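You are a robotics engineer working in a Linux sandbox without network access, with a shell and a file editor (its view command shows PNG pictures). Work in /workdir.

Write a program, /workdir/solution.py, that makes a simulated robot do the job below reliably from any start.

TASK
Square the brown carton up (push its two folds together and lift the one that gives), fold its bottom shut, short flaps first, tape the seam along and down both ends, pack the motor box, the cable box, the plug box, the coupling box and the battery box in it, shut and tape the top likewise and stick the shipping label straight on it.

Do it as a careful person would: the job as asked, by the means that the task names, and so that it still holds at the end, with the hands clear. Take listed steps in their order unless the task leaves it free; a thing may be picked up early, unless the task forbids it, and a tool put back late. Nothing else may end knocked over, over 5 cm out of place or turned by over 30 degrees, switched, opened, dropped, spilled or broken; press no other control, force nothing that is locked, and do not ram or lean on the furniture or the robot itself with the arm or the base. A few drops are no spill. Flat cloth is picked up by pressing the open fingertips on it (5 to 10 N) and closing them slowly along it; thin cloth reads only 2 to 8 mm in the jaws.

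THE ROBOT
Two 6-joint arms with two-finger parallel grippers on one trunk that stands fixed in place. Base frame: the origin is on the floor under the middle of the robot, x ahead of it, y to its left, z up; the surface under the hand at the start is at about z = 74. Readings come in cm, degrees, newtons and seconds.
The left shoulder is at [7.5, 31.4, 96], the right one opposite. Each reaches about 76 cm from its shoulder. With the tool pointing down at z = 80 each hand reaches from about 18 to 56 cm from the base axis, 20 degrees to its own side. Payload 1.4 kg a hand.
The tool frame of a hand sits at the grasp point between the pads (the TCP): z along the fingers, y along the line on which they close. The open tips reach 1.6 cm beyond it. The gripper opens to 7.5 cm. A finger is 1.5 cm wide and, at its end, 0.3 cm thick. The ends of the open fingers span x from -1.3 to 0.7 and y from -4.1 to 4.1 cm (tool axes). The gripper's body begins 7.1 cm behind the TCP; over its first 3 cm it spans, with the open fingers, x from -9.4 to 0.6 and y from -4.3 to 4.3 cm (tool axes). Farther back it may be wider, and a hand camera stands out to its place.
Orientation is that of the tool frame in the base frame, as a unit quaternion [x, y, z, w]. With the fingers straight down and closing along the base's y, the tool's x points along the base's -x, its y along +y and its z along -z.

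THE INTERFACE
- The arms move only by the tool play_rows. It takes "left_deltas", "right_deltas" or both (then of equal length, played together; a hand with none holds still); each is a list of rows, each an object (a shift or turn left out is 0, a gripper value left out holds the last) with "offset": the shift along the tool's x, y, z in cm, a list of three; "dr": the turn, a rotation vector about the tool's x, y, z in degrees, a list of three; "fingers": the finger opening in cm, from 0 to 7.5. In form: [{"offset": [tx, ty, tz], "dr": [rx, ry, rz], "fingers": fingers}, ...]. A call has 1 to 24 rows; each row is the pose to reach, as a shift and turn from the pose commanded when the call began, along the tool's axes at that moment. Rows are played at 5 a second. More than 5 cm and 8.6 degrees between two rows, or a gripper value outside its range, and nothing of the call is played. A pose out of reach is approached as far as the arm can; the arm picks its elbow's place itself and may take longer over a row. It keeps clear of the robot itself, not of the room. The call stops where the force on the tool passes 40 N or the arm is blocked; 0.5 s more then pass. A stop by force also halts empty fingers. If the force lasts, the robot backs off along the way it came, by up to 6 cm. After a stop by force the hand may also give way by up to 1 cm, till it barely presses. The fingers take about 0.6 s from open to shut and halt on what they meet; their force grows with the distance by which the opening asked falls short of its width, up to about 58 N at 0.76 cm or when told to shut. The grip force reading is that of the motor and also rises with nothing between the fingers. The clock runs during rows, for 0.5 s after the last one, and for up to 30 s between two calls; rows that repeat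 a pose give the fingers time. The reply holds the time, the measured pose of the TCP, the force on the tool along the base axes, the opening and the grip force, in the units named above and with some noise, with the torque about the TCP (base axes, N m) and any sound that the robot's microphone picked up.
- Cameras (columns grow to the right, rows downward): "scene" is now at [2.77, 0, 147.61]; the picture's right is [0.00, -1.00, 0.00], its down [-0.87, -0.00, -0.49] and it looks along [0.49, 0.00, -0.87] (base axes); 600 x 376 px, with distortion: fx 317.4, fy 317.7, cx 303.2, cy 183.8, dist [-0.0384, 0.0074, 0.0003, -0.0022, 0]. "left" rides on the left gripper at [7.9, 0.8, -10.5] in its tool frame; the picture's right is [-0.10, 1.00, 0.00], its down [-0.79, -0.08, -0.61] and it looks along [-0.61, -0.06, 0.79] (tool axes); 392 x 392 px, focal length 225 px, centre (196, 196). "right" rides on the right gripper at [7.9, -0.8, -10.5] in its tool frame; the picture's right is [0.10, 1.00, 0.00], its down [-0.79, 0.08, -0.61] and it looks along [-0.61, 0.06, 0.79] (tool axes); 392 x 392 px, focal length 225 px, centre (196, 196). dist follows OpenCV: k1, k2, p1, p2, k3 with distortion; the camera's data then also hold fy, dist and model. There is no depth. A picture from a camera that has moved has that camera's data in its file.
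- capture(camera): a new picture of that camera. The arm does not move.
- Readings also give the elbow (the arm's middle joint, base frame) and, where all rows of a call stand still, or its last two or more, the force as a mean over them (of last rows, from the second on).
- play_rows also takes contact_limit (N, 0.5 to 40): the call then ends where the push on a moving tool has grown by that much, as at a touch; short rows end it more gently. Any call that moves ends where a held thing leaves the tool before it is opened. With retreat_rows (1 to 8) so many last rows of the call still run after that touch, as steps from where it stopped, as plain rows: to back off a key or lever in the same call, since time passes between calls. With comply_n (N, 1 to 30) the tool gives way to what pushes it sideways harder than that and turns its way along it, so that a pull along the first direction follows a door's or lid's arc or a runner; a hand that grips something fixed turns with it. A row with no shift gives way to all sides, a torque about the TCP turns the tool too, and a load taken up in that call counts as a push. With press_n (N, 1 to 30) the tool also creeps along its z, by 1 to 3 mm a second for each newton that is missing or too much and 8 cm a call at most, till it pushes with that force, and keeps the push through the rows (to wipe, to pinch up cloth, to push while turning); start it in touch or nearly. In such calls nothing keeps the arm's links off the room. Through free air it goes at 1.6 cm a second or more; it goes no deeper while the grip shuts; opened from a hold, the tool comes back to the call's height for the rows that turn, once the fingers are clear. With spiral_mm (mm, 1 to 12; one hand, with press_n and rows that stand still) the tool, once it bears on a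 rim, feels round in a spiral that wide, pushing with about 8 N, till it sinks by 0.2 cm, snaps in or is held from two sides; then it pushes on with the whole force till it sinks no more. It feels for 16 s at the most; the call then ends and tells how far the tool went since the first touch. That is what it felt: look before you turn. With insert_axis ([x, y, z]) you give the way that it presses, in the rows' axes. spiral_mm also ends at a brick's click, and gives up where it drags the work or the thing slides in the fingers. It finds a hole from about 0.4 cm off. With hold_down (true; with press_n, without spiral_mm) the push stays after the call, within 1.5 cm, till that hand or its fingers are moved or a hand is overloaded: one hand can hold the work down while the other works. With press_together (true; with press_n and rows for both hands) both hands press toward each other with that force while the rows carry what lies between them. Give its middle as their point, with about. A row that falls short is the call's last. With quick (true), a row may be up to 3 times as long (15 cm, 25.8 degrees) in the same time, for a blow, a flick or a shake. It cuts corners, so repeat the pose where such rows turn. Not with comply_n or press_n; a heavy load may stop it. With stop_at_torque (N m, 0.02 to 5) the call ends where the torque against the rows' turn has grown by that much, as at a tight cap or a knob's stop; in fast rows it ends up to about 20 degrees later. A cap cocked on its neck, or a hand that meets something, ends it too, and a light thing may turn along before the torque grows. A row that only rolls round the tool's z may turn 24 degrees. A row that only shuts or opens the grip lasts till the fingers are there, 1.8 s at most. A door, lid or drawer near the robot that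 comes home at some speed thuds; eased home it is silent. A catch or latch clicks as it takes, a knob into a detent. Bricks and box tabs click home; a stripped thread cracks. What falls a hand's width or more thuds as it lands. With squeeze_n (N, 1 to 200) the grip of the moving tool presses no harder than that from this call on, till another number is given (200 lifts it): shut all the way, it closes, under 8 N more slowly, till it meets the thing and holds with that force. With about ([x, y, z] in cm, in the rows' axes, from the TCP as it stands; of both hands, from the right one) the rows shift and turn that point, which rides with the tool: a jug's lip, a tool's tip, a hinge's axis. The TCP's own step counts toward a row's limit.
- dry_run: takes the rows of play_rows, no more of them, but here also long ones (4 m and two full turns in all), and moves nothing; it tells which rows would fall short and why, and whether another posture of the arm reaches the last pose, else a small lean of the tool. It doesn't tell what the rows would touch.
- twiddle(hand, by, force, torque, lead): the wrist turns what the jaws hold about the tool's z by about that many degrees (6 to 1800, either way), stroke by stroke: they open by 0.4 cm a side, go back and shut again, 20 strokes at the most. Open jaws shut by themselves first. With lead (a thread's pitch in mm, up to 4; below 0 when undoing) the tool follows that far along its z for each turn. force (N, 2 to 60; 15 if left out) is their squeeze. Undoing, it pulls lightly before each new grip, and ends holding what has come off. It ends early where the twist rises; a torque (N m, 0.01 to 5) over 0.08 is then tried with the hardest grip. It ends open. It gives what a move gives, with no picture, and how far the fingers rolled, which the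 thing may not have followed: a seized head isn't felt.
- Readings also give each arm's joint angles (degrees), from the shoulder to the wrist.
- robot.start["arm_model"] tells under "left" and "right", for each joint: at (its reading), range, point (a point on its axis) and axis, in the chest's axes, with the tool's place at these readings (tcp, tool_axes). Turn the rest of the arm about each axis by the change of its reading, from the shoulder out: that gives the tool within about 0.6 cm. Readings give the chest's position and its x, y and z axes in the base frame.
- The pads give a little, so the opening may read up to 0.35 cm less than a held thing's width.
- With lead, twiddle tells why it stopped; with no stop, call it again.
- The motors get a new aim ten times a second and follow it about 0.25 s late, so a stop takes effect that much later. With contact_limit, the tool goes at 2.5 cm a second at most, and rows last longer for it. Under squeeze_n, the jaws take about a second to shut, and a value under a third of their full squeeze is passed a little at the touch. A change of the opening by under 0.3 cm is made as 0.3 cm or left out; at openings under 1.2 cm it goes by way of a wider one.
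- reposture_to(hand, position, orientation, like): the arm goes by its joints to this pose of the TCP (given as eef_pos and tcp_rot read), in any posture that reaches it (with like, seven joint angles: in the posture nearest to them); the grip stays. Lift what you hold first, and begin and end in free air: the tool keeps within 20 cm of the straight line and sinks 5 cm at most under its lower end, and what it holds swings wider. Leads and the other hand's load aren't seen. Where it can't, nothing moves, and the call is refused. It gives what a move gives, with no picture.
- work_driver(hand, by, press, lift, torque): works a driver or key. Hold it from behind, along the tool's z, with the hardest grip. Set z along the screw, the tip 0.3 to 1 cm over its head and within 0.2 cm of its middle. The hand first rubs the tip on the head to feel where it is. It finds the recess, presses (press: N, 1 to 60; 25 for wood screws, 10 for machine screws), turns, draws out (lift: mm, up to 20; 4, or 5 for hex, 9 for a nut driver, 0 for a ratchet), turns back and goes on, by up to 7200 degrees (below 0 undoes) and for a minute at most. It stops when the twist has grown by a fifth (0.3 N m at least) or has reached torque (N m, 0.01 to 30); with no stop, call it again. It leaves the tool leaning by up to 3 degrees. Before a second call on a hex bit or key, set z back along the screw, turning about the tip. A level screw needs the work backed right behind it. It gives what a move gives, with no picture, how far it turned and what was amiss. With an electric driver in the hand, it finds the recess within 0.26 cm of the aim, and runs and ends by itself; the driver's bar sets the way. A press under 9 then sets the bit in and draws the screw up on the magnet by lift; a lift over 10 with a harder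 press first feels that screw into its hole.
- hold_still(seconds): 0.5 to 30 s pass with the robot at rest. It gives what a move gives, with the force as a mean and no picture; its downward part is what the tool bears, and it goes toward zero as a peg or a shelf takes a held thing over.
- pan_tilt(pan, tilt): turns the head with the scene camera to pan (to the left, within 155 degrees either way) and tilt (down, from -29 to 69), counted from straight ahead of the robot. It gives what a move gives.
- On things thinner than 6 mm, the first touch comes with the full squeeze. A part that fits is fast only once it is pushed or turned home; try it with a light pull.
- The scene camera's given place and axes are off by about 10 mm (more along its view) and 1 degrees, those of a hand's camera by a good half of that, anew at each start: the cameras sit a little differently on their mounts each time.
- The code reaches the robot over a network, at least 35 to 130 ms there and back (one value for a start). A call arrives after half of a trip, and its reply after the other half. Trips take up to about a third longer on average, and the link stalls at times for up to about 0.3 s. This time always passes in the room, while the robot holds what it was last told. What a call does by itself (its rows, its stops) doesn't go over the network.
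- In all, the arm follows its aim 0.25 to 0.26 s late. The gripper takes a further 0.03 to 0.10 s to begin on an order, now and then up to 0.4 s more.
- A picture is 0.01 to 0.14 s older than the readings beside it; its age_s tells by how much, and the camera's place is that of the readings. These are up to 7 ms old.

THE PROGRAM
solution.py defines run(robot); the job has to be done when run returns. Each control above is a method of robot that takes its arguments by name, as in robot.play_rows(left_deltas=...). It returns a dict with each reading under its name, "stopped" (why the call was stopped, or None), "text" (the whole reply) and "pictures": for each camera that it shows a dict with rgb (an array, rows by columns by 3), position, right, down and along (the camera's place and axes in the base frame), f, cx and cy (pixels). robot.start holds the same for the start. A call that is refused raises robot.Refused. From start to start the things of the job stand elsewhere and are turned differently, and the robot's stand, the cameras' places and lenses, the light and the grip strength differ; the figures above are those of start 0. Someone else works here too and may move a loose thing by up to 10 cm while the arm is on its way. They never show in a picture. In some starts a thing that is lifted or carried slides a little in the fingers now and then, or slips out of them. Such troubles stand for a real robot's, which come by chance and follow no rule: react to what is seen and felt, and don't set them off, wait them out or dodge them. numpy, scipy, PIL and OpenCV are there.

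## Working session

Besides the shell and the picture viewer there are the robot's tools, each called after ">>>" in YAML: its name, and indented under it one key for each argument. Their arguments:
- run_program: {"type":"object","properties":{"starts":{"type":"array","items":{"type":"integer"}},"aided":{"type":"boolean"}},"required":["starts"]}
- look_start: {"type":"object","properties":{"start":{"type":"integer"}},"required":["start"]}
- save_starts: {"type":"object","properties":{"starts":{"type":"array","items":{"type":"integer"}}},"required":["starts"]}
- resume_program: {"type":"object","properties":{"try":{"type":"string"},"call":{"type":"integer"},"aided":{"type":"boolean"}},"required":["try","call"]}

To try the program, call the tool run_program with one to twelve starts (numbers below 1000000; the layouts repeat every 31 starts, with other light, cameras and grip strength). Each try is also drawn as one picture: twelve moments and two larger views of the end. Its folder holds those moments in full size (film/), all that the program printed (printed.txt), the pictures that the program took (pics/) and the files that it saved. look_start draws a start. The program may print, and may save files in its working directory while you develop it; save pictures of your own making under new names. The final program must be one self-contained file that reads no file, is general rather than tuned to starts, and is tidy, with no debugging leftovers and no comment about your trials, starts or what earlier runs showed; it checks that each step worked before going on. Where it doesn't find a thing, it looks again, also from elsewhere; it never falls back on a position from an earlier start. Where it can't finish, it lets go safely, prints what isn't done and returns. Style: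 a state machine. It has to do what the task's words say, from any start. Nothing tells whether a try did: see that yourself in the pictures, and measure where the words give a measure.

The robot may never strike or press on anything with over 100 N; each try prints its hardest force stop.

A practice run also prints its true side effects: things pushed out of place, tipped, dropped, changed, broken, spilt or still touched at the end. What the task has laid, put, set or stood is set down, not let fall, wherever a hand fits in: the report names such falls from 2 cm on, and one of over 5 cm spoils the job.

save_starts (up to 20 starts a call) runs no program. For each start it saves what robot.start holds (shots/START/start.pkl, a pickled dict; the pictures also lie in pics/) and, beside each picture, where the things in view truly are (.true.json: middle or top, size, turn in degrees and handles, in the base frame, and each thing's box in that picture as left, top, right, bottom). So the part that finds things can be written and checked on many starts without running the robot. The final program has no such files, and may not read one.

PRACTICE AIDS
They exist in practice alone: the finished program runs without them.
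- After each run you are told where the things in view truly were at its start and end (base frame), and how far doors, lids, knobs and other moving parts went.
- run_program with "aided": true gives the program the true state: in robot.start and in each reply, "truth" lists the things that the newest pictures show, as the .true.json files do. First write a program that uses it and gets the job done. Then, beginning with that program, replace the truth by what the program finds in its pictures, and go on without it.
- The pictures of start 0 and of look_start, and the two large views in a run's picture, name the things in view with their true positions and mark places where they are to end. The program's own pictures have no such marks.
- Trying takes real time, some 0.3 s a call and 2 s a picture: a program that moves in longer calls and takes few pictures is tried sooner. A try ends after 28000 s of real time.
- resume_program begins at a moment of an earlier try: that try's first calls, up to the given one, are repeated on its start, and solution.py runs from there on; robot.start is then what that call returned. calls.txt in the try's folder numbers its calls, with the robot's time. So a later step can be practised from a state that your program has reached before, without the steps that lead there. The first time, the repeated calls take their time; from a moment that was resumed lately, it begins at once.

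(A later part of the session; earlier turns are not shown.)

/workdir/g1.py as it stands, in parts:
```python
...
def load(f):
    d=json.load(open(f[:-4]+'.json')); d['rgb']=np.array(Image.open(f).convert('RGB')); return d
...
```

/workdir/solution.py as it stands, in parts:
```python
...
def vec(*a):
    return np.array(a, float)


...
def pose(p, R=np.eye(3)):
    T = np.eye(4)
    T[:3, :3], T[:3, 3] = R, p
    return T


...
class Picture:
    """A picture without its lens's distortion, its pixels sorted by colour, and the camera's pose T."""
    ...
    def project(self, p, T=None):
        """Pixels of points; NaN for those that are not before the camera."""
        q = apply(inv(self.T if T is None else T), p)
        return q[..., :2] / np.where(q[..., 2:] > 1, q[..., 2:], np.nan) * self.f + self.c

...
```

>>> run_program:
  starts: [125,126,129,130,131,132,133,134,135,136]

```text
start 125: the program ran to its end; ended at 1209 s after 617 calls; force stops 0; side effects: none; picture: runs/160_start125/film.png
truly, at the start (base frame, cm): brown carton middle [32.0, 8.1, 74.2], turned -65.0 degrees; motor box middle [36.8, 47.3, 76.1], turned 42.0 degrees; brown carton inside top [28.0, 6.2, 82.8], turned -65.0 degrees; cable box middle [59.9, 19.9, 75.8], turned 18.0 degrees; plug box middle [49.3, 43.7, 75.6], turned 51.0 degrees; coupling box middle [38.1, 34.2, 76.0], turned -124.0 degrees; battery box middle [47.3, 25.8, 75.3], turned -122.0 degrees; shipping label middle [64.1, -33.0, 81.5], turned -90.0 degrees; brown carton front bottom flap middle [23.5, 4.1, 74.2], turned to 0.0 degrees (shut 90.0, open 0.0); brown carton left bottom flap middle [22.4, 7.5, 74.9], turned to 0.0 degrees (shut 90.0, open 0.0); brown carton back bottom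 flap middle [30.7, -11.3, 75.2], turned to 0.0 degrees (shut 90.0, open 0.0); brown carton left wall middle [30.5, 11.3, 74.9], turned to 2.0 degrees (shut 90.0, open 0.0); brown carton back wall middle [39.2, -7.3, 75.2], turned to 178.0 degrees (shut 90.0, open 0.0); brown carton front top flap middle [40.5, 12.1, 74.2], turned to 0.0 degrees (shut 90.0, open 0.0); brown carton left top flap middle [38.7, 15.1, 74.9], turned to 0.0 degrees (shut 90.0, open 0.0); brown carton back top flap middle [47.7, -3.3, 75.2], turned to 0.0 degrees (shut 90.0, open 0.0)
truly, at the end (base frame, cm): brown carton middle [51.4, -5.0, 79.2], turned -157.0 degrees; shipping label middle [49.0, -0.4, 84.6], turned -68.0 degrees; red tape gun middle [41.4, -34.1, 76.9], turned -6.0 degrees
truly, parts that move: brown carton front bottom flap turns from 90 (shut) to 0 (open) degrees: 0 at the start, 0 to 90.4 on the way, 90 at the end; brown carton left bottom flap turns from 90 (shut) to 0 (open) degrees: 0 at the start, 0 to 156.9 on the way, 89.7 at the end; brown carton back bottom flap turns from 90 (shut) to 0 (open) degrees: 0 at the start, 0 to 90.4 on the way, 90 at the end; brown carton left wall turns from 90 (shut) to 0 (open) degrees: 2 at the start, 2 to 135 on the way, 91 at the end; brown carton back wall turns from 90 (shut) to 0 (open) degrees: 178 at the start, 45 to 178 on the way, 89 at the end; brown carton front top flap turns from 90 (shut) to 0 (open) degrees: 0 at the start, -0.1 to 90.3 on the way, 90.1 at the end; brown carton left top flap turns from 90 (shut) to 0 (open) degrees: 0 at the start, -0.1 to 120.2 on the way, 89.9 at the end; brown carton back top flap turns from 90 (shut) to 0 (open) degrees: 0 at the start, 0 to 90.3 on the way, 89.9 at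 the end
Could not square the carton up: its folds do not give.
The carton is packed, taped and labelled.

start 126: the program ran to its end; ended at 1327 s after 675 calls; force stops 0; side effects: none; picture: runs/160_start126/film.png
truly, at the start (base frame, cm): brown carton middle [39.1, -0.8, 74.2], turned -94.0 degrees; motor box middle [37.0, 40.0, 76.1], turned 100.0 degrees; brown carton inside top [34.6, -0.5, 82.8], turned -94.0 degrees; cable box middle [37.5, 25.2, 75.8], turned 104.0 degrees; plug box middle [65.6, 19.0, 75.6], turned -58.0 degrees; coupling box middle [60.8, 7.0, 76.0], turned -154.0 degrees; battery box middle [61.8, 29.9, 75.3], turned 89.0 degrees; shipping label middle [64.5, -38.0, 81.5], turned -90.0 degrees; brown carton front bottom flap middle [29.7, -0.2, 74.2], turned to 0.0 degrees (shut 90.0, open 0.0); brown carton left bottom flap middle [30.4, 3.3, 74.9], turned to 0.0 degrees (shut 90.0, open 0.0); brown carton back bottom flap middle [28.6, -17.1, 75.2], turned to 0.0 degrees (shut 90.0, open 0.0); brown carton left wall middle [39.3, 2.7, 74.9], turned to 2.0 degrees (shut 90.0, open 0.0); brown carton back wall middle [38.0, -17.7, 75.2], turned to 178.0 degrees (shut 90.0, open 0.0); brown carton left top flap middle [48.3, 2.1, 74.9], turned to 0.0 degrees (shut 90.0, open 0.0); brown carton front top flap middle [48.5, -1.4, 74.2], turned to 0.0 degrees (shut 90.0, open 0.0); brown carton back top flap middle [47.3, -18.4, 75.2], turned to 0.0 degrees (shut 90.0, open 0.0)
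truly, at the end (base frame, cm): brown carton middle [51.8, -5.3, 79.2], turned -159.0 degrees; shipping label middle [49.5, -0.3, 84.6], turned -69.0 degrees; red tape gun middle [40.7, -40.5, 76.9], turned 11.0 degrees
truly, parts that move: brown carton front bottom flap turns from 90 (shut) to 0 (open) degrees: 0 at the start, -1.5 to 90.3 on the way, 90 at the end; brown carton left bottom flap turns from 90 (shut) to 0 (open) degrees: 0 at the start, 0 to 157.3 on the way, 89.7 at the end; brown carton back bottom flap turns from 90 (shut) to 0 (open) degrees: 0 at the start, -1.9 to 90.4 on the way, 90 at the end; brown carton left wall turns from 90 (shut) to 0 (open) degrees: 2 at the start, 2 to 135 on the way, 90.7 at the end; brown carton back wall turns from 90 (shut) to 0 (open) degrees: 178 at the start, 45 to 178 on the way, 89.3 at the end; brown carton left top flap turns from 90 (shut) to 0 (open) degrees: 0 at the start, 0 to 120.9 on the way, 89.9 at the end; brown carton front top flap turns from 90 (shut) to 0 (open) degrees: 0 at the start, -0.1 to 90.3 on the way, 90.1 at the end; brown carton back top flap turns from 90 (shut) to 0 (open) degrees: 0 at the start, -0.1 to 90.3 on the way, 90.1 at the end
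Could not make room for the carton: the fingers have missed the cable.
Could not square the carton up: its folds do not give.
The carton is packed, taped and labelled.

start 129: the program ran to its end; ended at 1222 s after 656 calls; force stops 0; side effects: none; picture: runs/160_start129/film.png
truly, at the start (base frame, cm): brown carton middle [46.0, -3.7, 74.2], turned -72.0 degrees; motor box middle [29.4, 34.7, 76.1], turned 141.0 degrees; brown carton inside top [41.8, -5.0, 82.8], turned -72.0 degrees; cable box middle [43.1, 36.5, 75.8], turned -53.0 degrees; plug box middle [46.1, 23.4, 75.6], turned 46.0 degrees; coupling box middle [61.2, 18.5, 76.0], turned -121.0 degrees; battery box middle [65.6, 9.7, 75.3], turned -130.0 degrees; brown carton front bottom flap middle [37.1, -6.6, 74.2], turned to 0.0 degrees (shut 90.0, open 0.0); brown carton left bottom flap middle [36.4, -3.1, 74.9], turned to 0.0 degrees (shut 90.0, open 0.0); brown carton back bottom flap middle [42.3, -22.7, 75.2], turned to 0.0 degrees (shut 90.0, open 0.0); brown carton left wall middle [44.9, -0.3, 74.9], turned to 2.0 degrees (shut 90.0, open 0.0); brown carton back wall middle [51.2, -19.8, 75.2], turned to 178.0 degrees (shut 90.0, open 0.0); brown carton left top flap middle [53.5, 2.4, 74.9], turned to 0.0 degrees (shut 90.0, open 0.0); brown carton front top flap middle [54.9, -0.8, 74.2], turned to 0.0 degrees (shut 90.0, open 0.0); brown carton back top flap middle [60.2, -16.9, 75.2], turned to 0.0 degrees (shut 90.0, open 0.0); red tape gun middle [42.9, -49.8, 76.9], turned -15.0 degrees
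truly, at the end (base frame, cm): brown carton middle [52.1, -5.4, 79.2], turned -159.0 degrees; shipping label middle [50.5, -0.5, 84.5], turned -69.0 degrees; red tape gun middle [42.7, -49.9, 76.9], turned -15.0 degrees
truly, parts that move: brown carton front bottom flap turns from 90 (shut) to 0 (open) degrees: 0 at the start, -1.5 to 90.3 on the way, 90 at the end; brown carton left bottom flap turns from 90 (shut) to 0 (open) degrees: 0 at the start, 0 to 159.7 on the way, 89.7 at the end; brown carton back bottom flap turns from 90 (shut) to 0 (open) degrees: 0 at the start, -1.5 to 90.3 on the way, 90 at the end; brown carton left wall turns from 90 (shut) to 0 (open) degrees: 2 at the start, 2 to 135 on the way, 90.9 at the end; brown carton back wall turns from 90 (shut) to 0 (open) degrees: 178 at the start, 45 to 178 on the way, 89.1 at the end; brown carton left top flap turns from 90 (shut) to 0 (open) degrees: 0 at the start, 0 to 120.8 on the way, 89.9 at the end; brown carton front top flap turns from 90 (shut) to 0 (open) degrees: 0 at the start, -0.1 to 90.3 on the way, 90.1 at the end; brown carton back top flap turns from 90 (shut) to 0 (open) degrees: 0 at the start, 0 to 90.3 on the way, 90.1 at the end
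The carton is packed, taped and labelled.

start 130: the program ran to its end; ended at 1286 s after 688 calls; force stops 0; side effects: none; picture: runs/160_start130/film.png
truly, at the start (base frame, cm): motor box middle [24.7, 21.5, 76.1], turned -89.0 degrees; brown carton inside top [35.8, -3.4, 82.8], turned -111.0 degrees; cable box middle [46.9, 39.6, 75.8], turned -160.0 degrees; plug box middle [60.1, 17.3, 75.6], turned 178.0 degrees; coupling box middle [40.8, 19.8, 76.0], turned -10.0 degrees; battery box middle [48.8, 18.6, 75.3], turned -134.0 degrees; shipping label middle [66.8, -37.1, 81.5], turned -82.0 degrees; brown carton front bottom flap middle [31.2, -1.6, 74.2], turned to 0.0 degrees (shut 90.0, open 0.0); brown carton left bottom flap middle [32.8, 1.5, 74.9], turned to 0.0 degrees (shut 90.0, open 0.0); brown carton left wall middle [41.2, -1.6, 74.9], turned to 2.0 degrees (shut 90.0, open 0.0); brown carton back bottom flap middle [25.2, -17.5, 75.2], turned to 0.0 degrees (shut 90.0, open 0.0); brown carton back wall middle [34.0, -20.8, 75.2], turned to 178.0 degrees (shut 90.0, open 0.0); brown carton front top flap middle [48.8, -8.2, 74.2], turned to 0.0 degrees (shut 90.0, open 0.0); brown carton left top flap middle [49.6, -4.8, 74.9], turned to 0.0 degrees (shut 90.0, open 0.0); brown carton back top flap middle [42.8, -24.1, 75.2], turned to 0.0 degrees (shut 90.0, open 0.0); red tape gun middle [40.6, -44.6, 76.9], turned -13.0 degrees
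truly, at the end (base frame, cm): brown carton middle [51.4, -5.0, 79.2], turned -157.0 degrees; shipping label middle [49.6, -0.4, 84.5], turned -68.0 degrees; red tape gun middle [40.8, -44.6, 76.9], turned -14.0 degrees
truly, parts that move: brown carton front bottom flap turns from 90 (shut) to 0 (open) degrees: 0 at the start, 0 to 90.4 on the way, 90 at the end; brown carton left bottom flap turns from 90 (shut) to 0 (open) degrees: 0 at the start, 0 to 159.3 on the way, 89.7 at the end; brown carton left wall turns from 90 (shut) to 0 (open) degrees: 2 at the start, 2 to 135 on the way, 90.8 at the end; brown carton back bottom flap turns from 90 (shut) to 0 (open) degrees: 0 at the start, 0 to 90.1 on the way, 90 at the end; brown carton back wall turns from 90 (shut) to 0 (open) degrees: 178 at the start, 45 to 178 on the way, 89.2 at the end; brown carton front top flap turns from 90 (shut) to 0 (open) degrees: 0 at the start, 0 to 90.3 on the way, 90.1 at the end; brown carton left top flap turns from 90 (shut) to 0 (open) degrees: 0 at the start, -2.2 to 119.3 on the way, 89.9 at the end; brown carton back top flap turns from 90 (shut) to 0 (open) degrees: 0 at the start, 0 to 90.3 on the way, 89.9 at the end
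Could not pack the boxes: the plug box catches on its way down.
Could not pack the boxes: a move was cut short (stopped in row 6 (left hand): the held thing left the tool; the commanded pose is now the measured one).
The carton is packed, taped and labelled.

start 131: the program ran to its end; ended at 1187 s after 627 calls; force stops 0; side effects: none; picture: runs/160_start131/film.png
truly, at the start (base frame, cm): motor box middle [30.9, 48.3, 76.1], turned 88.0 degrees; brown carton inside top [45.6, 12.5, 82.8], turned -105.0 degrees; cable box middle [42.6, 48.2, 75.8], turned -124.0 degrees; plug box middle [70.8, 36.2, 75.6], turned 92.0 degrees; coupling box middle [72.4, 18.5, 76.0], turned 102.0 degrees; battery box middle [64.1, 27.1, 75.3], turned 130.0 degrees; shipping label middle [71.2, -26.2, 81.5], turned -102.0 degrees; brown carton back bottom flap middle [36.5, -2.7, 75.2], turned to 0.0 degrees (shut 90.0, open 0.0); brown carton back wall middle [45.6, -5.1, 75.2], turned to 178.0 degrees (shut 90.0, open 0.0); brown carton front bottom flap middle [40.8, 13.7, 74.2], turned to 0.0 degrees (shut 90.0, open 0.0); brown carton left bottom flap middle [42.1, 17.0, 74.9], turned to 0.0 degrees (shut 90.0, open 0.0); brown carton left wall middle [50.8, 14.7, 74.9], turned to 2.0 degrees (shut 90.0, open 0.0); brown carton back top flap middle [54.6, -7.5, 75.2], turned to 0.0 degrees (shut 90.0, open 0.0); brown carton front top flap middle [59.0, 9.0, 74.2], turned to 0.0 degrees (shut 90.0, open 0.0); brown carton left top flap middle [59.5, 12.5, 74.9], turned to 0.0 degrees (shut 90.0, open 0.0)
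truly, at the end (base frame, cm): brown carton middle [51.6, -4.9, 79.2], turned -158.0 degrees; shipping label middle [49.3, -0.6, 84.5], turned -68.0 degrees; red tape gun middle [48.1, -33.0, 76.9], turned 5.0 degrees
truly, parts that move: brown carton back bottom flap turns from 90 (shut) to 0 (open) degrees: 0 at the start, 0 to 90.4 on the way, 90 at the end; brown carton back wall turns from 90 (shut) to 0 (open) degrees: 178 at the start, 45 to 178 on the way, 89.8 at the end; brown carton front bottom flap turns from 90 (shut) to 0 (open) degrees: 0 at the start, 0 to 90.4 on the way, 90 at the end; brown carton left bottom flap turns from 90 (shut) to 0 (open) degrees: 0 at the start, 0 to 153.8 on the way, 89.7 at the end; brown carton left wall turns from 90 (shut) to 0 (open) degrees: 2 at the start, 2 to 135 on the way, 90.2 at the end; brown carton back top flap turns from 90 (shut) to 0 (open) degrees: 0 at the start, -0.1 to 90.3 on the way, 90.1 at the end; brown carton front top flap turns from 90 (shut) to 0 (open) degrees: 0 at the start, -0.1 to 90.3 on the way, 90.1 at the end; brown carton left top flap turns from 90 (shut) to 0 (open) degrees: 0 at the start, -1.5 to 119.9 on the way, 89.9 at the end
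The carton is packed, taped and labelled.

start 132: the program ran to its end; ended at 1214 s after 656 calls; force stops 0; side effects: none; picture: runs/160_start132/film.png
truly, at the start (base frame, cm): brown carton middle [39.0, 6.6, 74.2], turned -106.0 degrees; motor box middle [29.1, 29.6, 76.1], turned 160.0 degrees; brown carton inside top [34.7, 7.8, 82.8], turned -106.0 degrees; cable box middle [67.8, 25.7, 75.8], turned -84.0 degrees; plug box middle [59.4, -5.2, 75.6], turned -7.0 degrees; coupling box middle [49.8, 42.5, 76.0], turned -170.0 degrees; battery box middle [57.9, 31.5, 75.3], turned 56.0 degrees; shipping label middle [69.3, -35.2, 81.5], turned -76.0 degrees; brown carton back bottom flap middle [25.4, -7.2, 75.2], turned to 0.0 degrees (shut 90.0, open 0.0); brown carton back wall middle [34.4, -9.8, 75.2], turned to 178.0 degrees (shut 90.0, open 0.0); brown carton front bottom flap middle [30.0, 9.1, 74.2], turned to 0.0 degrees (shut 90.0, open 0.0); brown carton back top flap middle [43.4, -12.3, 75.2], turned to 0.0 degrees (shut 90.0, open 0.0); brown carton left bottom flap middle [31.3, 12.4, 74.9], turned to 0.0 degrees (shut 90.0, open 0.0); brown carton left wall middle [40.0, 9.9, 74.9], turned to 2.0 degrees (shut 90.0, open 0.0); brown carton front top flap middle [48.0, 4.0, 74.2], turned to 0.0 degrees (shut 90.0, open 0.0); brown carton left top flap middle [48.6, 7.5, 74.9], turned to 0.0 degrees (shut 90.0, open 0.0)
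truly, at the end (base frame, cm): brown carton middle [52.0, -5.5, 79.2], turned -159.0 degrees; shipping label middle [50.8, -1.1, 84.6], turned -74.0 degrees; red tape gun middle [46.8, -37.0, 76.9], turned -13.0 degrees
truly, parts that move: brown carton back bottom flap turns from 90 (shut) to 0 (open) degrees: 0 at the start, 0 to 90.4 on the way, 90 at the end; brown carton back wall turns from 90 (shut) to 0 (open) degrees: 178 at the start, 45 to 178 on the way, 89.4 at the end; brown carton front bottom flap turns from 90 (shut) to 0 (open) degrees: 0 at the start, 0 to 90.3 on the way, 90 at the end; brown carton back top flap turns from 90 (shut) to 0 (open) degrees: 0 at the start, 0 to 90.3 on the way, 90 at the end; brown carton left bottom flap turns from 90 (shut) to 0 (open) degrees: 0 at the start, 0 to 157.3 on the way, 89.7 at the end; brown carton left wall turns from 90 (shut) to 0 (open) degrees: 2 at the start, 2 to 135 on the way, 90.6 at the end; brown carton front top flap turns from 90 (shut) to 0 (open) degrees: 0 at the start, 0 to 90.3 on the way, 90.1 at the end; brown carton left top flap turns from 90 (shut) to 0 (open) degrees: 0 at the start, -24.2 to 124.4 on the way, 89.9 at the end
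The carton is packed, taped and labelled.

start 133: the program ran to its end; ended at 1241 s after 659 calls; force stops 0; side effects: none; picture: runs/160_start133/film.png
truly, at the start (base frame, cm): motor box middle [27.6, 24.0, 76.1], turned 82.0 degrees; brown carton inside top [34.3, -4.3, 82.8], turned -119.0 degrees; cable box middle [55.2, 19.6, 75.8], turned 166.0 degrees; plug box middle [48.9, 30.2, 75.6], turned 75.0 degrees; coupling box middle [21.8, 11.8, 76.0], turned -151.0 degrees; battery box middle [59.1, 7.3, 75.3], turned 163.0 degrees; shipping label middle [61.0, -43.6, 81.5], turned -56.0 degrees; red tape gun middle [36.1, -48.9, 76.9], turned 14.0 degrees; brown carton right top flap middle [35.9, -28.8, 74.5], turned to -0.0 degrees (shut 90.0, open 0.0); brown carton right wall middle [28.1, -24.4, 74.5], turned to 2.0 degrees (shut 90.0, open 0.0); brown carton back top flap middle [38.0, -25.9, 75.2], turned to 0.0 degrees (shut 90.0, open 0.0); brown carton back wall middle [29.8, -21.3, 75.2], turned to 178.0 degrees (shut 90.0, open 0.0); brown carton right bottom flap middle [20.3, -20.0, 74.5], turned to -0.0 degrees (shut 90.0, open 0.0); brown carton back bottom flap middle [21.7, -16.7, 75.2], turned to 0.0 degrees (shut 90.0, open 0.0); label feeder middle [63.1, -42.1, 77.7], turned -56.0 degrees
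truly, at the end (base frame, cm): brown carton middle [51.6, -5.2, 79.2], turned -160.0 degrees; shipping label middle [49.9, -0.9, 84.5], turned -71.0 degrees; red tape gun middle [36.3, -49.1, 76.9], turned 14.0 degrees; label feeder middle [63.1, -42.1, 77.7], turned -56.0 degrees
truly, parts that move: brown carton right top flap turns from 90 (shut) to 0 (open) degrees: -0 at the start, -1.2 to 123.8 on the way, 89.8 at the end; brown carton right wall turns from 90 (shut) to 0 (open) degrees: 2 at the start, 2 to 135 on the way, 90.3 at the end; brown carton back top flap turns from 90 (shut) to 0 (open) degrees: 0 at the start, 0 to 90.3 on the way, 90 at the end; brown carton back wall turns from 90 (shut) to 0 (open) degrees: 178 at the start, 45 to 178 on the way, 89.7 at the end; brown carton right bottom flap turns from 90 (shut) to 0 (open) degrees: -0 at the start, -0 to 153.8 on the way, 89.7 at the end; brown carton back bottom flap turns from 90 (shut) to 0 (open) degrees: 0 at the start, -1.6 to 90.3 on the way, 90 at the end; brown carton left bottom flap turns from 90 (shut) to 0 (open) degrees: 0 at the start, 0 to 157.5 on the way, 89.7 at the end; brown carton front bottom flap turns from 90 (shut) to 0 (open) degrees: 0 at the start, -1.6 to 90.3 on the way, 90 at the end
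Could not pack the boxes: a move was cut short (stopped in row 6 (left hand): the held thing left the tool; the commanded pose is now the measured one).
The carton is packed, taped and labelled.

start 134: the program ran to its end; ended at 1200 s after 647 calls; force stops 1, the hardest at 40 N; side effects: none; picture: runs/160_start134/film.png
truly, at the start (base frame, cm): motor box middle [25.6, 27.8, 76.1], turned 68.0 degrees; brown carton inside top [39.1, 1.8, 82.8], turned -99.0 degrees; cable box middle [36.1, 22.6, 75.8], turned 99.0 degrees; plug box middle [57.3, 27.0, 75.6], turned -152.0 degrees; coupling box middle [44.8, 23.0, 76.0], turned -169.0 degrees; battery box middle [58.3, 17.6, 75.3], turned -46.0 degrees; brown carton back bottom flap middle [31.7, -14.2, 75.2], turned to 0.0 degrees (shut 90.0, open 0.0); brown carton back wall middle [41.0, -15.7, 75.2], turned to 178.0 degrees (shut 90.0, open 0.0); brown carton left bottom flap middle [35.2, 6.0, 74.9], turned to 0.0 degrees (shut 90.0, open 0.0); brown carton front bottom flap middle [34.3, 2.6, 74.2], turned to 0.0 degrees (shut 90.0, open 0.0); brown carton left wall middle [44.1, 4.6, 74.9], turned to 2.0 degrees (shut 90.0, open 0.0); brown carton back top flap middle [50.2, -17.1, 75.2], turned to 0.0 degrees (shut 90.0, open 0.0); brown carton front top flap middle [52.8, -0.3, 74.2], turned to 0.0 degrees (shut 90.0, open 0.0); red tape gun middle [35.4, -35.6, 76.9], turned -4.0 degrees; brown carton left top flap middle [53.0, 3.2, 74.9], turned to 0.0 degrees (shut 90.0, open 0.0)
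truly, at the end (base frame, cm): brown carton middle [51.6, -5.4, 79.2], turned -158.0 degrees; shipping label middle [49.5, -0.9, 84.5], turned -69.0 degrees; red tape gun middle [35.9, -35.4, 76.9], turned -4.0 degrees
truly, parts that move: brown carton back bottom flap turns from 90 (shut) to 0 (open) degrees: 0 at the start, -1.5 to 90.3 on the way, 90 at the end; brown carton back wall turns from 90 (shut) to 0 (open) degrees: 178 at the start, 45 to 178 on the way, 89.8 at the end; brown carton left bottom flap turns from 90 (shut) to 0 (open) degrees: 0 at the start, 0 to 158.2 on the way, 89.7 at the end; brown carton front bottom flap turns from 90 (shut) to 0 (open) degrees: 0 at the start, -1.5 to 90.3 on the way, 90 at the end; brown carton left wall turns from 90 (shut) to 0 (open) degrees: 2 at the start, 2 to 135 on the way, 90.2 at the end; brown carton back top flap turns from 90 (shut) to 0 (open) degrees: 0 at the start, 0 to 90.3 on the way, 90 at the end; brown carton front top flap turns from 90 (shut) to 0 (open) degrees: 0 at the start, -0.1 to 90.3 on the way, 90.1 at the end; brown carton left top flap turns from 90 (shut) to 0 (open) degrees: 0 at the start, 0 to 122.7 on the way, 89.9 at the end
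Could not stick the label on: a move was cut short (stopped in row 3 (right hand): the force on the tool passed its limit at 40 N (the readings are from after the stop); the commanded pose is now the measured one).
The carton is packed, taped and labelled.

start 135: the program ran to its end; ended at 1256 s after 648 calls; force stops 0; side effects: none; picture: runs/160_start135/film.png
truly, at the start (base frame, cm): brown carton middle [49.0, 3.5, 74.2], turned -90.0 degrees; motor box middle [43.1, 30.8, 76.1], turned 78.0 degrees; brown carton inside top [44.5, 3.5, 82.8], turned -90.0 degrees; cable box middle [73.9, 13.3, 75.8], turned -131.0 degrees; plug box middle [59.4, 20.9, 75.6], turned -10.0 degrees; coupling box middle [56.0, 30.2, 76.0], turned -1.0 degrees; battery box middle [65.2, 37.6, 75.3], turned -89.0 degrees; shipping label middle [74.5, -38.0, 81.5], turned -90.0 degrees; brown carton back bottom flap middle [39.6, -13.5, 75.2], turned to 0.0 degrees (shut 90.0, open 0.0); brown carton front bottom flap middle [39.6, 3.5, 74.2], turned to 0.0 degrees (shut 90.0, open 0.0); brown carton left bottom flap middle [40.0, 7.0, 74.9], turned to 0.0 degrees (shut 90.0, open 0.0); brown carton back wall middle [49.0, -13.5, 75.2], turned to 178.0 degrees (shut 90.0, open 0.0); brown carton left wall middle [49.0, 7.0, 74.9], turned to 2.0 degrees (shut 90.0, open 0.0); brown carton back top flap middle [58.4, -13.5, 75.2], turned to 0.0 degrees (shut 90.0, open 0.0); brown carton front top flap middle [58.4, 3.5, 74.2], turned to 0.0 degrees (shut 90.0, open 0.0); brown carton left top flap middle [58.0, 7.0, 74.9], turned to 0.0 degrees (shut 90.0, open 0.0)
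truly, at the end (base frame, cm): brown carton middle [51.7, -5.3, 79.2], turned -160.0 degrees; shipping label middle [50.0, -0.6, 84.5], turned -71.0 degrees; red tape gun middle [50.6, -40.5, 76.9], turned 11.0 degrees
truly, parts that move: brown carton back bottom flap turns from 90 (shut) to 0 (open) degrees: 0 at the start, 0 to 90.2 on the way, 90 at the end; brown carton front bottom flap turns from 90 (shut) to 0 (open) degrees: 0 at the start, 0 to 90.4 on the way, 90 at the end; brown carton left bottom flap turns from 90 (shut) to 0 (open) degrees: 0 at the start, 0 to 155.5 on the way, 89.7 at the end; brown carton back wall turns from 90 (shut) to 0 (open) degrees: 178 at the start, 45 to 178 on the way, 91.3 at the end; brown carton left wall turns from 90 (shut) to 0 (open) degrees: 2 at the start, 2 to 135 on the way, 88.7 at the end; brown carton back top flap turns from 90 (shut) to 0 (open) degrees: 0 at the start, -0.1 to 90.3 on the way, 90 at the end; brown carton front top flap turns from 90 (shut) to 0 (open) degrees: 0 at the start, 0 to 90.3 on the way, 90.1 at the end; brown carton left top flap turns from 90 (shut) to 0 (open) degrees: 0 at the start, 0 to 122 on the way, 89.9 at the end
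Could not pack the boxes: the plug is no longer where it was.
The carton is packed, taped and labelled.

start 136: the program ran to its end; ended at 1266 s after 686 calls; force stops 0; side effects: none; picture: runs/160_start136/film.png
truly, at the start (base frame, cm): motor box middle [29.8, 21.2, 76.1], turned 109.0 degrees; brown carton inside top [42.9, 1.4, 82.8], turned -119.0 degrees; cable box middle [51.8, 40.9, 75.8], turned -149.0 degrees; plug box middle [59.8, 19.5, 75.6], turned 107.0 degrees; coupling box middle [27.5, 34.6, 76.0], turned -130.0 degrees; battery box middle [46.9, 20.3, 75.3], turned -175.0 degrees; shipping label middle [70.2, -45.3, 81.5], turned -110.0 degrees; brown carton back bottom flap middle [30.3, -11.0, 75.2], turned to 0.0 degrees (shut 90.0, open 0.0); brown carton back wall middle [38.5, -15.6, 75.2], turned to 178.0 degrees (shut 90.0, open 0.0); brown carton front bottom flap middle [38.6, 3.8, 74.2], turned to 0.0 degrees (shut 90.0, open 0.0); brown carton left bottom flap middle [40.6, 6.7, 74.9], turned to 0.0 degrees (shut 90.0, open 0.0); brown carton back top flap middle [46.7, -20.1, 75.2], turned to 0.0 degrees (shut 90.0, open 0.0); brown carton left wall middle [48.5, 2.3, 74.9], turned to 2.0 degrees (shut 90.0, open 0.0); brown carton front top flap middle [55.0, -5.3, 74.2], turned to 0.0 degrees (shut 90.0, open 0.0); brown carton left top flap middle [56.3, -2.1, 74.9], turned to 0.0 degrees (shut 90.0, open 0.0); red tape gun middle [40.5, -40.0, 76.9], turned 8.0 degrees
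truly, at the end (base frame, cm): brown carton middle [52.0, -5.2, 79.2], turned -160.0 degrees; shipping label middle [49.5, -1.3, 84.5], turned -71.0 degrees; red tape gun middle [40.8, -40.2, 76.9], turned 8.0 degrees
truly, parts that move: brown carton back bottom flap turns from 90 (shut) to 0 (open) degrees: 0 at the start, -1.8 to 90.2 on the way, 90 at the end; brown carton back wall turns from 90 (shut) to 0 (open) degrees: 178 at the start, 45 to 178 on the way, 91.7 at the end; brown carton front bottom flap turns from 90 (shut) to 0 (open) degrees: 0 at the start, -1.6 to 90.4 on the way, 90 at the end; brown carton left bottom flap turns from 90 (shut) to 0 (open) degrees: 0 at the start, 0 to 156.9 on the way, 89.7 at the end; brown carton back top flap turns from 90 (shut) to 0 (open) degrees: 0 at the start, -0.3 to 90.3 on the way, 90 at the end; brown carton left wall turns from 90 (shut) to 0 (open) degrees: 2 at the start, 2 to 135 on the way, 88.3 at the end; brown carton front top flap turns from 90 (shut) to 0 (open) degrees: 0 at the start, -0.1 to 90.3 on the way, 90.1 at the end; brown carton left top flap turns from 90 (shut) to 0 (open) degrees: 0 at the start, -5.2 to 119.6 on the way, 89.9 at the end
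Could not pack the boxes: a move was cut short (stopped in row 4 (left hand): the held thing left the tool; the commanded pose is now the measured one).
Could not tape the top: a move was cut short (stopped in row 5 (right hand): the held thing left the tool; the commanded pose is now the measured one).
The carton is packed, taped and labelled.
```

```bash
cd /workdir && cp solution.py solution_160.py && cat > fin.py <<'E'
from nt import *
from PIL import Image, ImageDraw
S=[125,126,129,130,131,132,133,134,135,136]
W=Image.new('RGB',(5*330,4*300))
for i,s in enumerate(S):
    fs=sorted(glob.glob('runs/160_start%d/pics/*scene.png'%s))
    # last head picture in which boxes show inside the open carton: the most box colour near the packing place
    best=None
    for f in fs[len(fs)//2:]:
        im=np.array(Image.open(f).convert('RGB')).astype(int); d=json.load(open(f[:-4]+'.json')); pic=Picture.__new__(Picture)
        pic.T=pose(d['position'],np.column_stack([d['right'],d['down'],d['along']])); pic.f=vec(d['f'],d['f']); pic.c=vec(d['cx'],d['cy'])
        u,v=pic.project(vec(42.5,0,82)).astype(int); c=im[v-35:v+35,u-35:u+35]
        blue=((c[...,2]>c[...,1]+25)&(c[...,2]>c[...,0]+40)).sum(); yel=((c[...,0]>c[...,2]+70)&(abs(c[...,0]-c[...,1])<0.17*c[...,0])).sum()
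        sc=min(blue,15)+min(yel,40)
        if best is None or sc>best[0]+8: best=(sc,f,u,v)
    _,f,u,v=best
    a=Image.open(f).convert('RGB').crop((u-60,v-62,u+60,v+47)).resize((330,300),Image.LANCZOS); ImageDraw.Draw(a).text((4,4),'%d %s'%(s,f[-13:-10]),fill='yellow')
    W.paste(a,(330*(i%5),600*(i//5)))
    u,v=pic.project(vec(48,3,82)).astype(int)
    W.paste(Image.open(fs[-1]).convert('RGB').crop((u-55,v-50,u+55,v+50)).resize((330,300),Image.LANCZOS),(330*(i%5),600*(i//5)+300))
W.save('/tmp/fin.png')
E
python3 fin.py; sed -n '/    def stuck_label/,/    def return_gun/p' new/job.py
```

```text
    def stuck_label(self):
        """The pose of the label in the frame of the carton's top, if it lies there."""
        top = up(self.bench.look("carton"), LID)
        guesses = [(*apply(top, (x, y, 0))[:2], bearing(top[:3, 0])) for x in (0, -3, 3) for y in (-3.7, 0)]
        L = self.eyes.label(self.eyes.capture("scene"), guesses, height=top[2, 3])
        return None if L is None else inv(top) @ L

    def rub(self, top, *points, force=5):
        """Stroke the label with the left fingertips through these points (x, y, z on the carton's top), pressing where z is 0."""
        self.rig.follow({"left": [top @ tip(p, aim(-90, 42)) for p in points]}, step=1.2, push={"left": [-force * Z * (p[2] == 0) for p in points]})

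    def label(self):
        """Draw the label off its feeder by its free end, lay it beside the seam and tack its far half down."""
        bench, rig = self.bench, self.rig
        if self.failures["label"] and self.stuck_label() is not None:
            return "rub_label"
        self.move_carton(self.LABELLING)
        bench.look("carton", "label")

        def grip(heading, roll):
            return tip((-3.7, 0, 0.2), aim(heading, 68, roll))

        def taking(*hold):
            return [bench.place["label"] @ pose((-way, 0, 0.8 * rise)) @ grip(*hold) for way, rise in ((5, 1), (0, 0), (2, 2), (8, 8))]

        def laying(heading, roll):
            points = (-3, 9), (-3, 4.5), (-3.6, 2.5), (-3.9, 0.8), (-6, 1), (-9, 1.5), (-9, 4)
            return [bench.frame() @ tip((x, -3.7, LID + z), aim(heading, 72, roll)) for x, z in points]
        hold = max(itertools.product(range(-20, 25, 5), (-90, 90)),
                   key=lambda hold: rig.rate("right", taking(*hold) + laying(*hold), 0, ["label", "carton"]) - 0.5 * abs(hold[0]))
        bench.pick("right", "label", grip(*hold), 0, 200, vec(-5, 0, 0.8))
        rig.follow({"right": taking(*hold)[2:]}, step=1)
        rig.carry("right", [(0, 0, z, 4) for z in (4, 8)])
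        try:
            bench.approach({"right": laying(*hold)[0]}, {})
        except Trouble:
            bench.look("carton")
            rig.reach({"right": laying(*hold)[0]})
        path, top = laying(*hold), up(bench.frame(), LID)
        rig.follow({"right": path[1:4]}, step=0.7)
        rig.carry("right")
        rig.travel({"left": top @ tip((4.5, -3.7, 4), aim(-90, 42))}, {"left": 0})
        self.rub(top, (4.5, -3.7, 0.5), (4.5, -3.7, 0), (0.5, -3.7, 0), force=6)
        rig.grip("right", 1.2)
        rig.follow({"right": path[4:]}, step=0.8)
        self.rub(top, (0.5, -3.7, 0.01), (0.5, -3.7, 3))
        if self.stuck_label() is None:
            raise Trouble("it is not to be seen on the carton")
        return "rub_label"

    def rub_label(self):
        L = self.stuck_label()
        if L is None:
            raise Trouble("it is not to be seen on the carton")
        top = up(self.bench.frame(), LID)
        x, y = L[:2, 3]
        self.bench.approach({"left": top @ tip((x, y, 4), aim(-90, 42))}, {"left": 0})
        for aside, end in itertools.product((0, -2.6, 2.6), (-5, 5)):
            self.rub(top, (x, y + aside, 1.5), (x, y + aside, 0), (x + end, y + aside, 0), (x + end, y + aside, 1.5))
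        L = self.stuck_label()
        if L is None or abs(bearing(L[:3, 0])) > 8 or np.any(np.abs(corners([block(L, LABEL)])[0, :, :2]) > (12.6, 9.3)):
            print("The label does not lie straight on the carton's top.")
        return "return_gun"

    def return_gun(self):
```

View /tmp/fin.png

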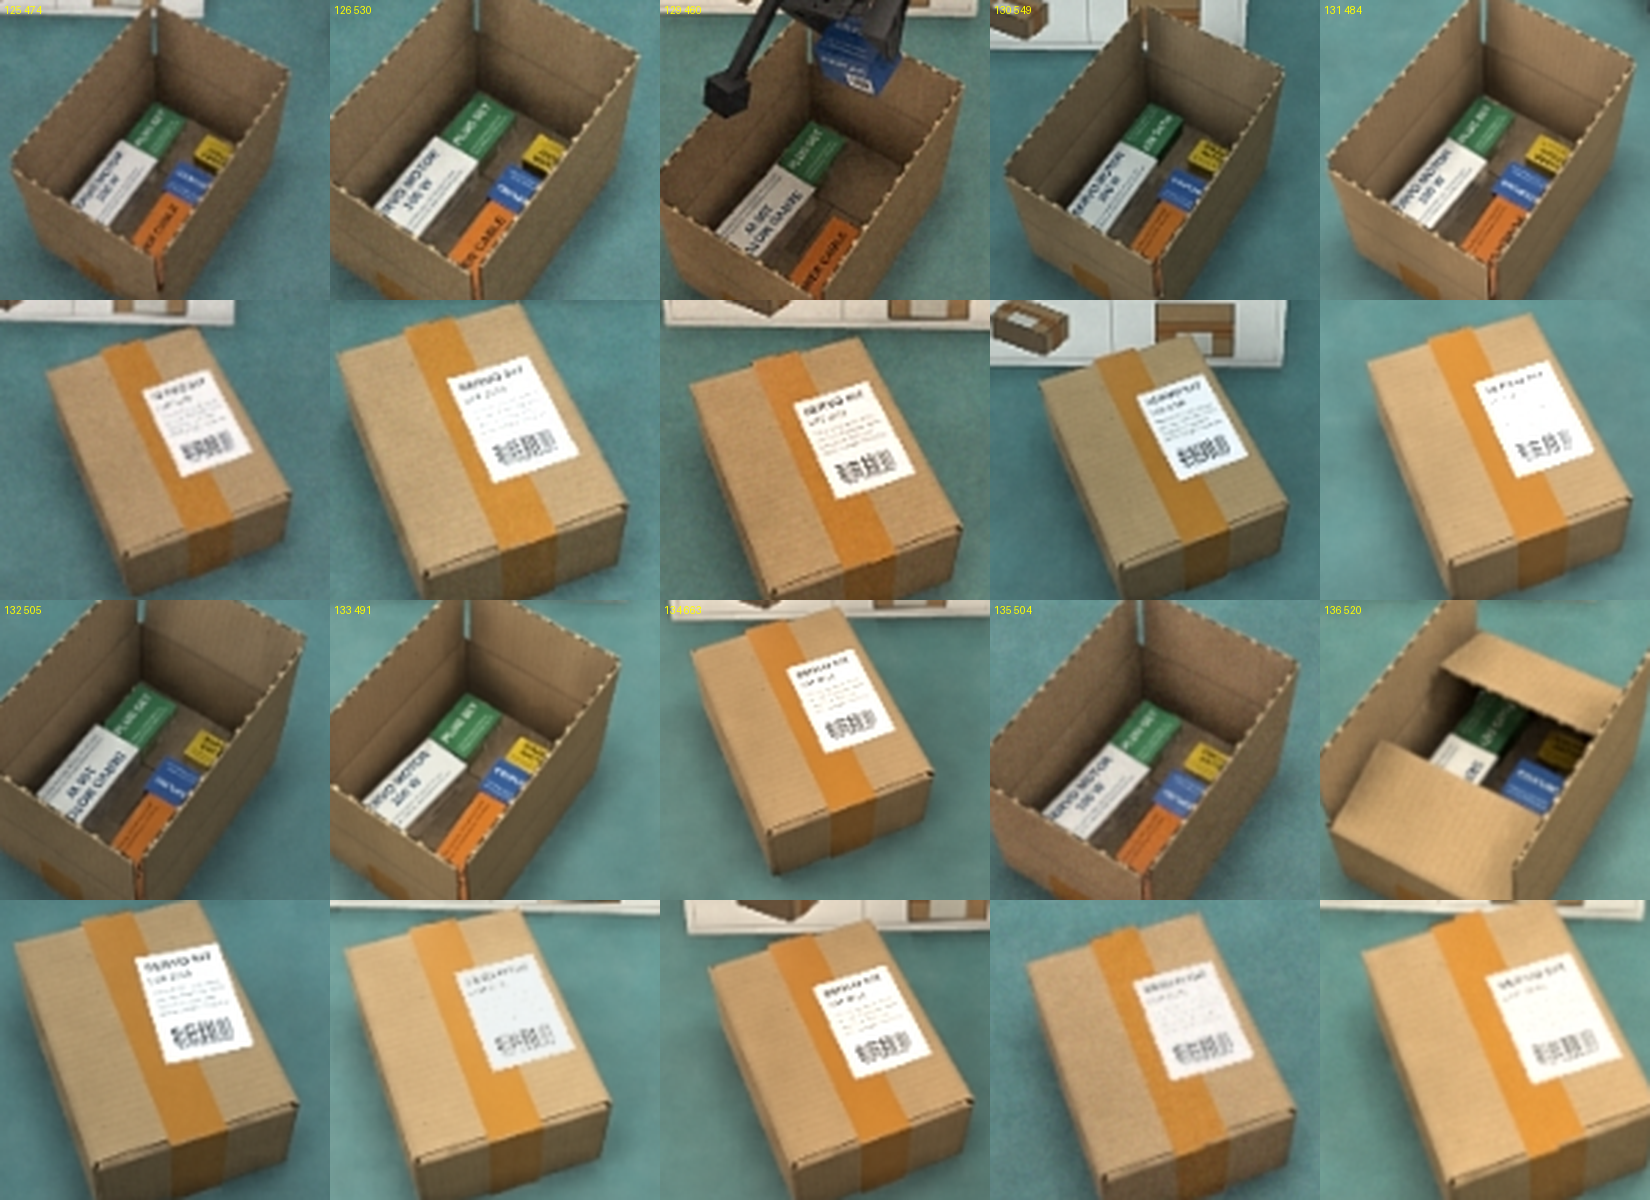

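View /workdir/runs/160_start136/film.png

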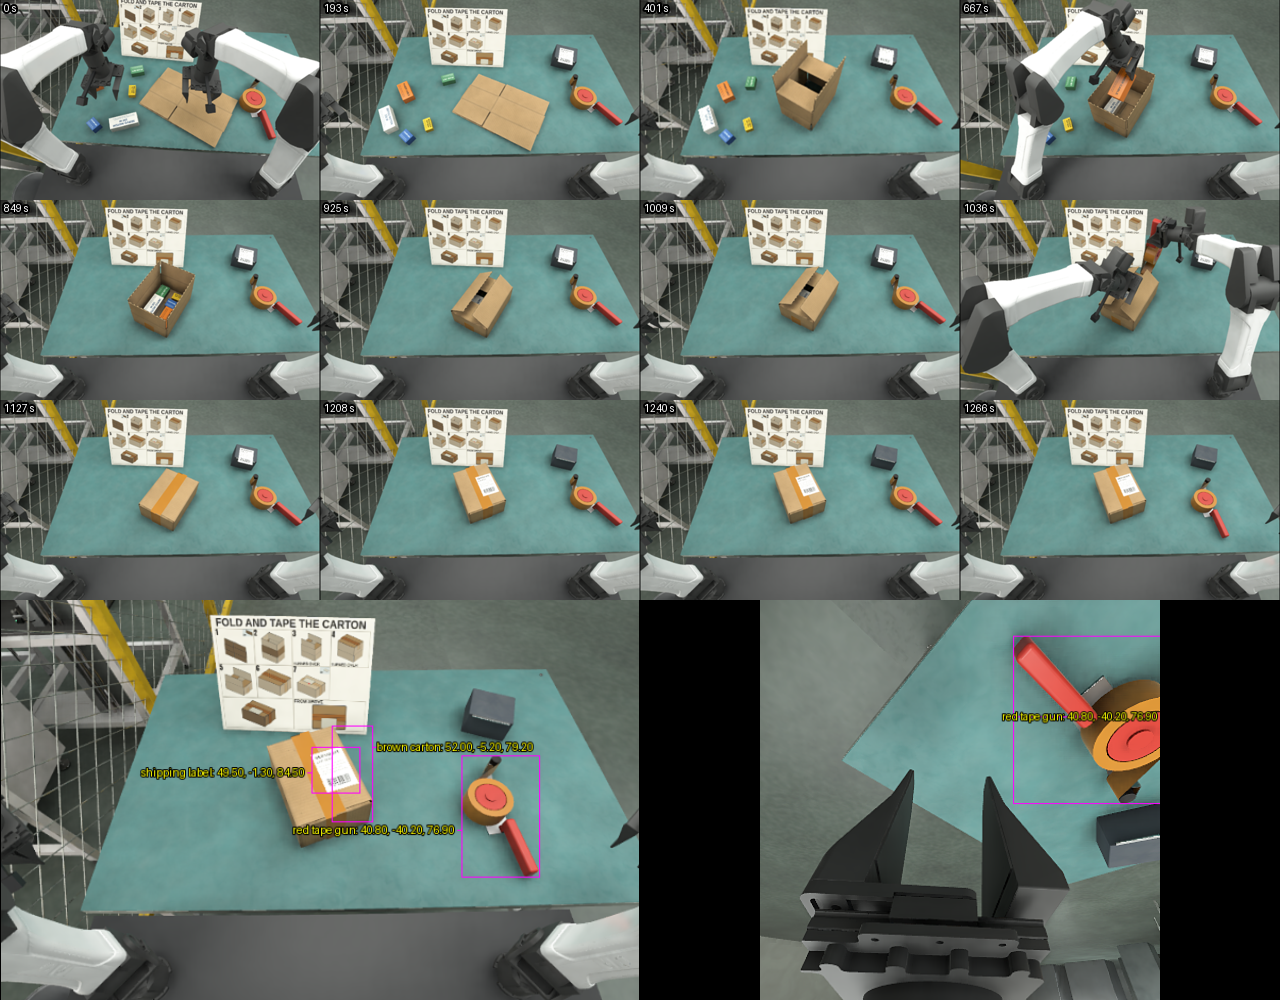

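```bash
cd /workdir && cat > fin2.py <<'E'
import glob
from PIL import Image, ImageDraw
W=Image.new('RGB',(1600,1000))
for r,s in enumerate((129,134)):
    fs=[f for f in sorted(glob.glob('runs/160_start%d/pics/*scene.png'%s)) if 470<int(f[-13:-10])<535][:8]
    for i,f in enumerate(fs):
        a=Image.open(f).convert('RGB').crop((225,120,385,320)).resize((200,250),Image.LANCZOS); ImageDraw.Draw(a).text((4,4),'%d %s'%(s,f[-13:-10]),fill='yellow'); W.paste(a,(200*i,250*r))
for i,s in enumerate((132,131)):
    f=sorted(glob.glob('runs/160_start%d/pics/*right.png'%s))[-2]; W.paste(Image.open(f),(800*i,520))
    g=[x for x in sorted(glob.glob('runs/160_start%d/pics/*scene.png'%s)) if x[-13:-10]>f[-13:-10]][0]
    W.paste(Image.open(g).convert('RGB').crop((220,80,420,280)).resize((400,400),Image.LANCZOS),(800*i+395,520))
W.save('/tmp/fin2.png')
E
python3 fin2.py; cmp solution.py solution_160.py && cat new/{kin,room,see,model,rig,eyes,bench,job}.py | cmp - solution.py && echo same; grep -n -E "open\(|pickle|truth|aided|imwrite|savez|TODO|debug" solution.py; sed -n 1,22p solution.py; grep -n "#" solution.py | cut -c1-170
```

```text
same
"""Makes up a carton, packs five boxes in it, tapes it shut and labels it.

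Lengths are in cm, angles in degrees and forces in N; poses are 4 x 4 matrices in the base frame.
Job is the state machine. It moves the arms through Rig and finds things through Eyes."""
import collections
import contextlib
import itertools
import math

import cv2
import numpy as np
from scipy.spatial.transform import Rotation as Rot

X, Y, Z = np.eye(3)
NONE = np.zeros(3)
HANDS = ("left", "right")
OTHER = {"left": "right", "right": "left"}
SIDE = {"left": 1, "right": -1}
TABLE = 74.0
TIP = np.array([-0.3, 0, 1.6])


332:COLOURS = {  # log red/green and log blue/green, less those of the table
381:        unlike[list(COLOURS).index("grey")] -= (self.light > 1.35) & (smooth.min(-1) > 205)  # overexposed white has lost its tint
382:        for d, nearest in zip(unlike, unlike == unlike.min(0)):  # a thin fringe of mixed colour goes to what lies beside it
519:# The carton's frame lies at its middle, with x along the long walls. Flaps are listed in the order of FLAPS.
525:# Size (along the fingers, across them, height) and colour, in the order of packing.
530:# The gun's frame: x from the handle to the nose, z along the roll's axle, which stands upright on the table.
537:# The label's frame: x along it, away from the end that sticks out of the feeder.
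882:    FENCE = 12.5  # from the table's edge
883:    SLANT = 0.65  # the flat carton seems to slope away by so many degrees, its near edges being in shade
885:    # The joints' ranges for looking with a hand, and how far off its aim the target may lie: at ease, and failing that.
1144:    # How freely the carton's values are fitted, and the corner angles with which it is looked for: standing, and lying.
1403:    # Where the carton is worked on (x, y, yaw).
1411:    # Corner angle, push, right tip below its fold, left tip up its wall, and the hands' leans.
1416:    # A box's place in the carton (x, y), how far beyond it and how tilted toward the middle it goes in, and the lean and offset of its grip.
1449:    # Making ready
1697:    # Making the carton
2038:    # Packing and closing
```

View /tmp/fin2.png

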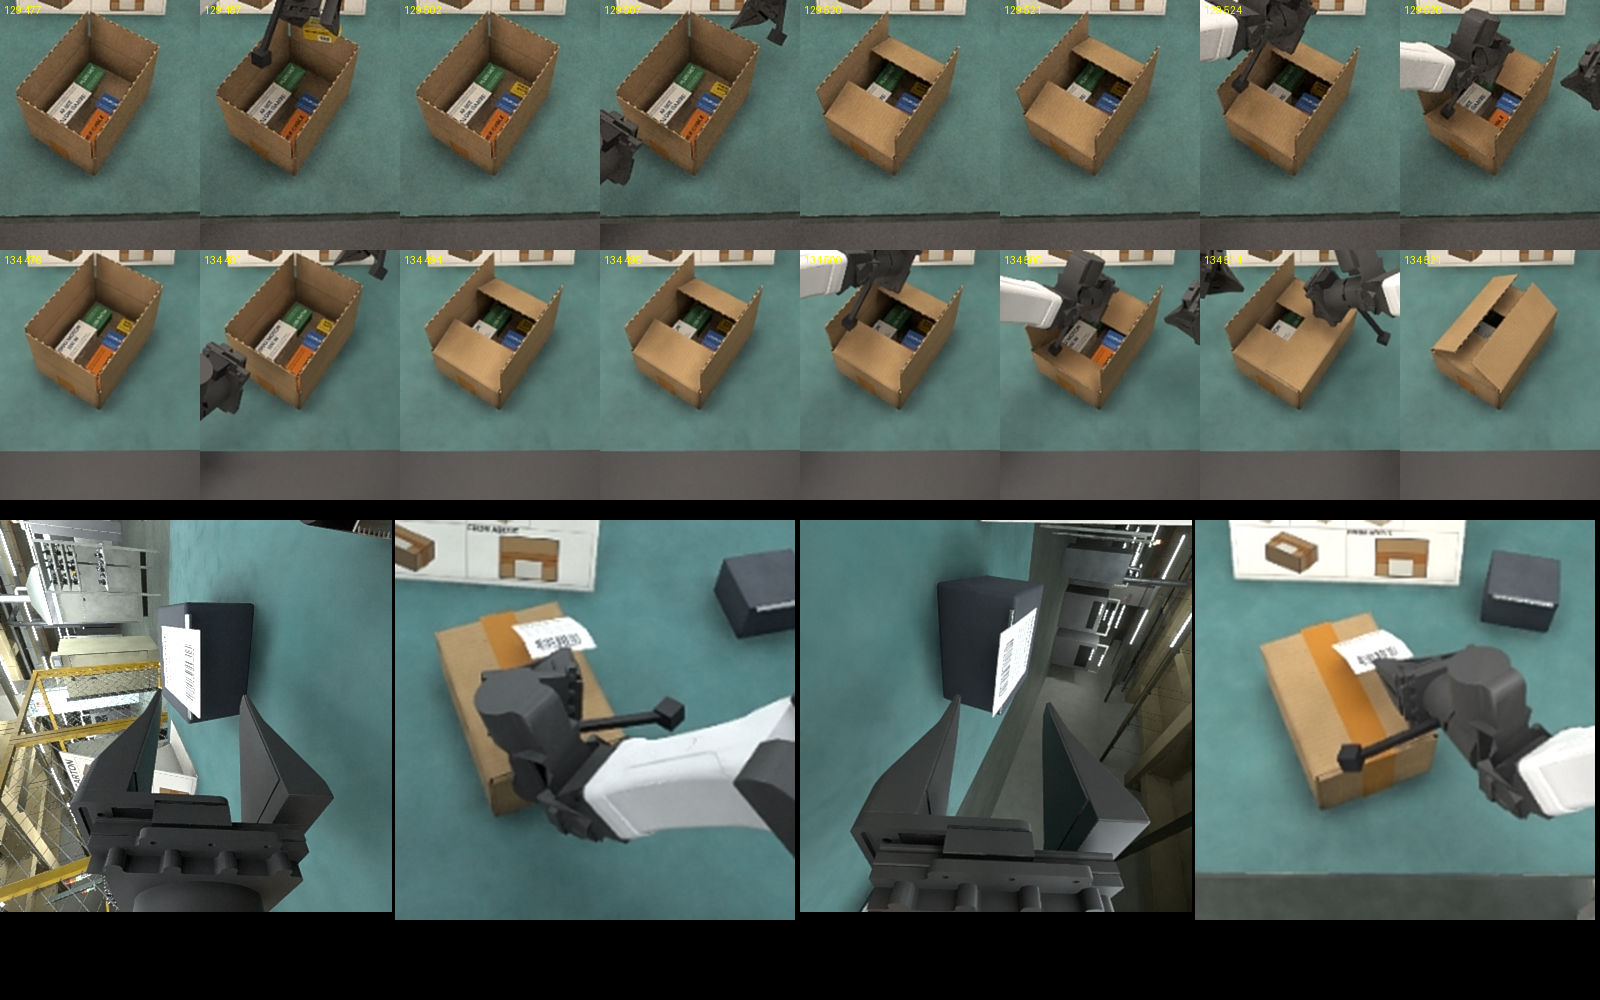

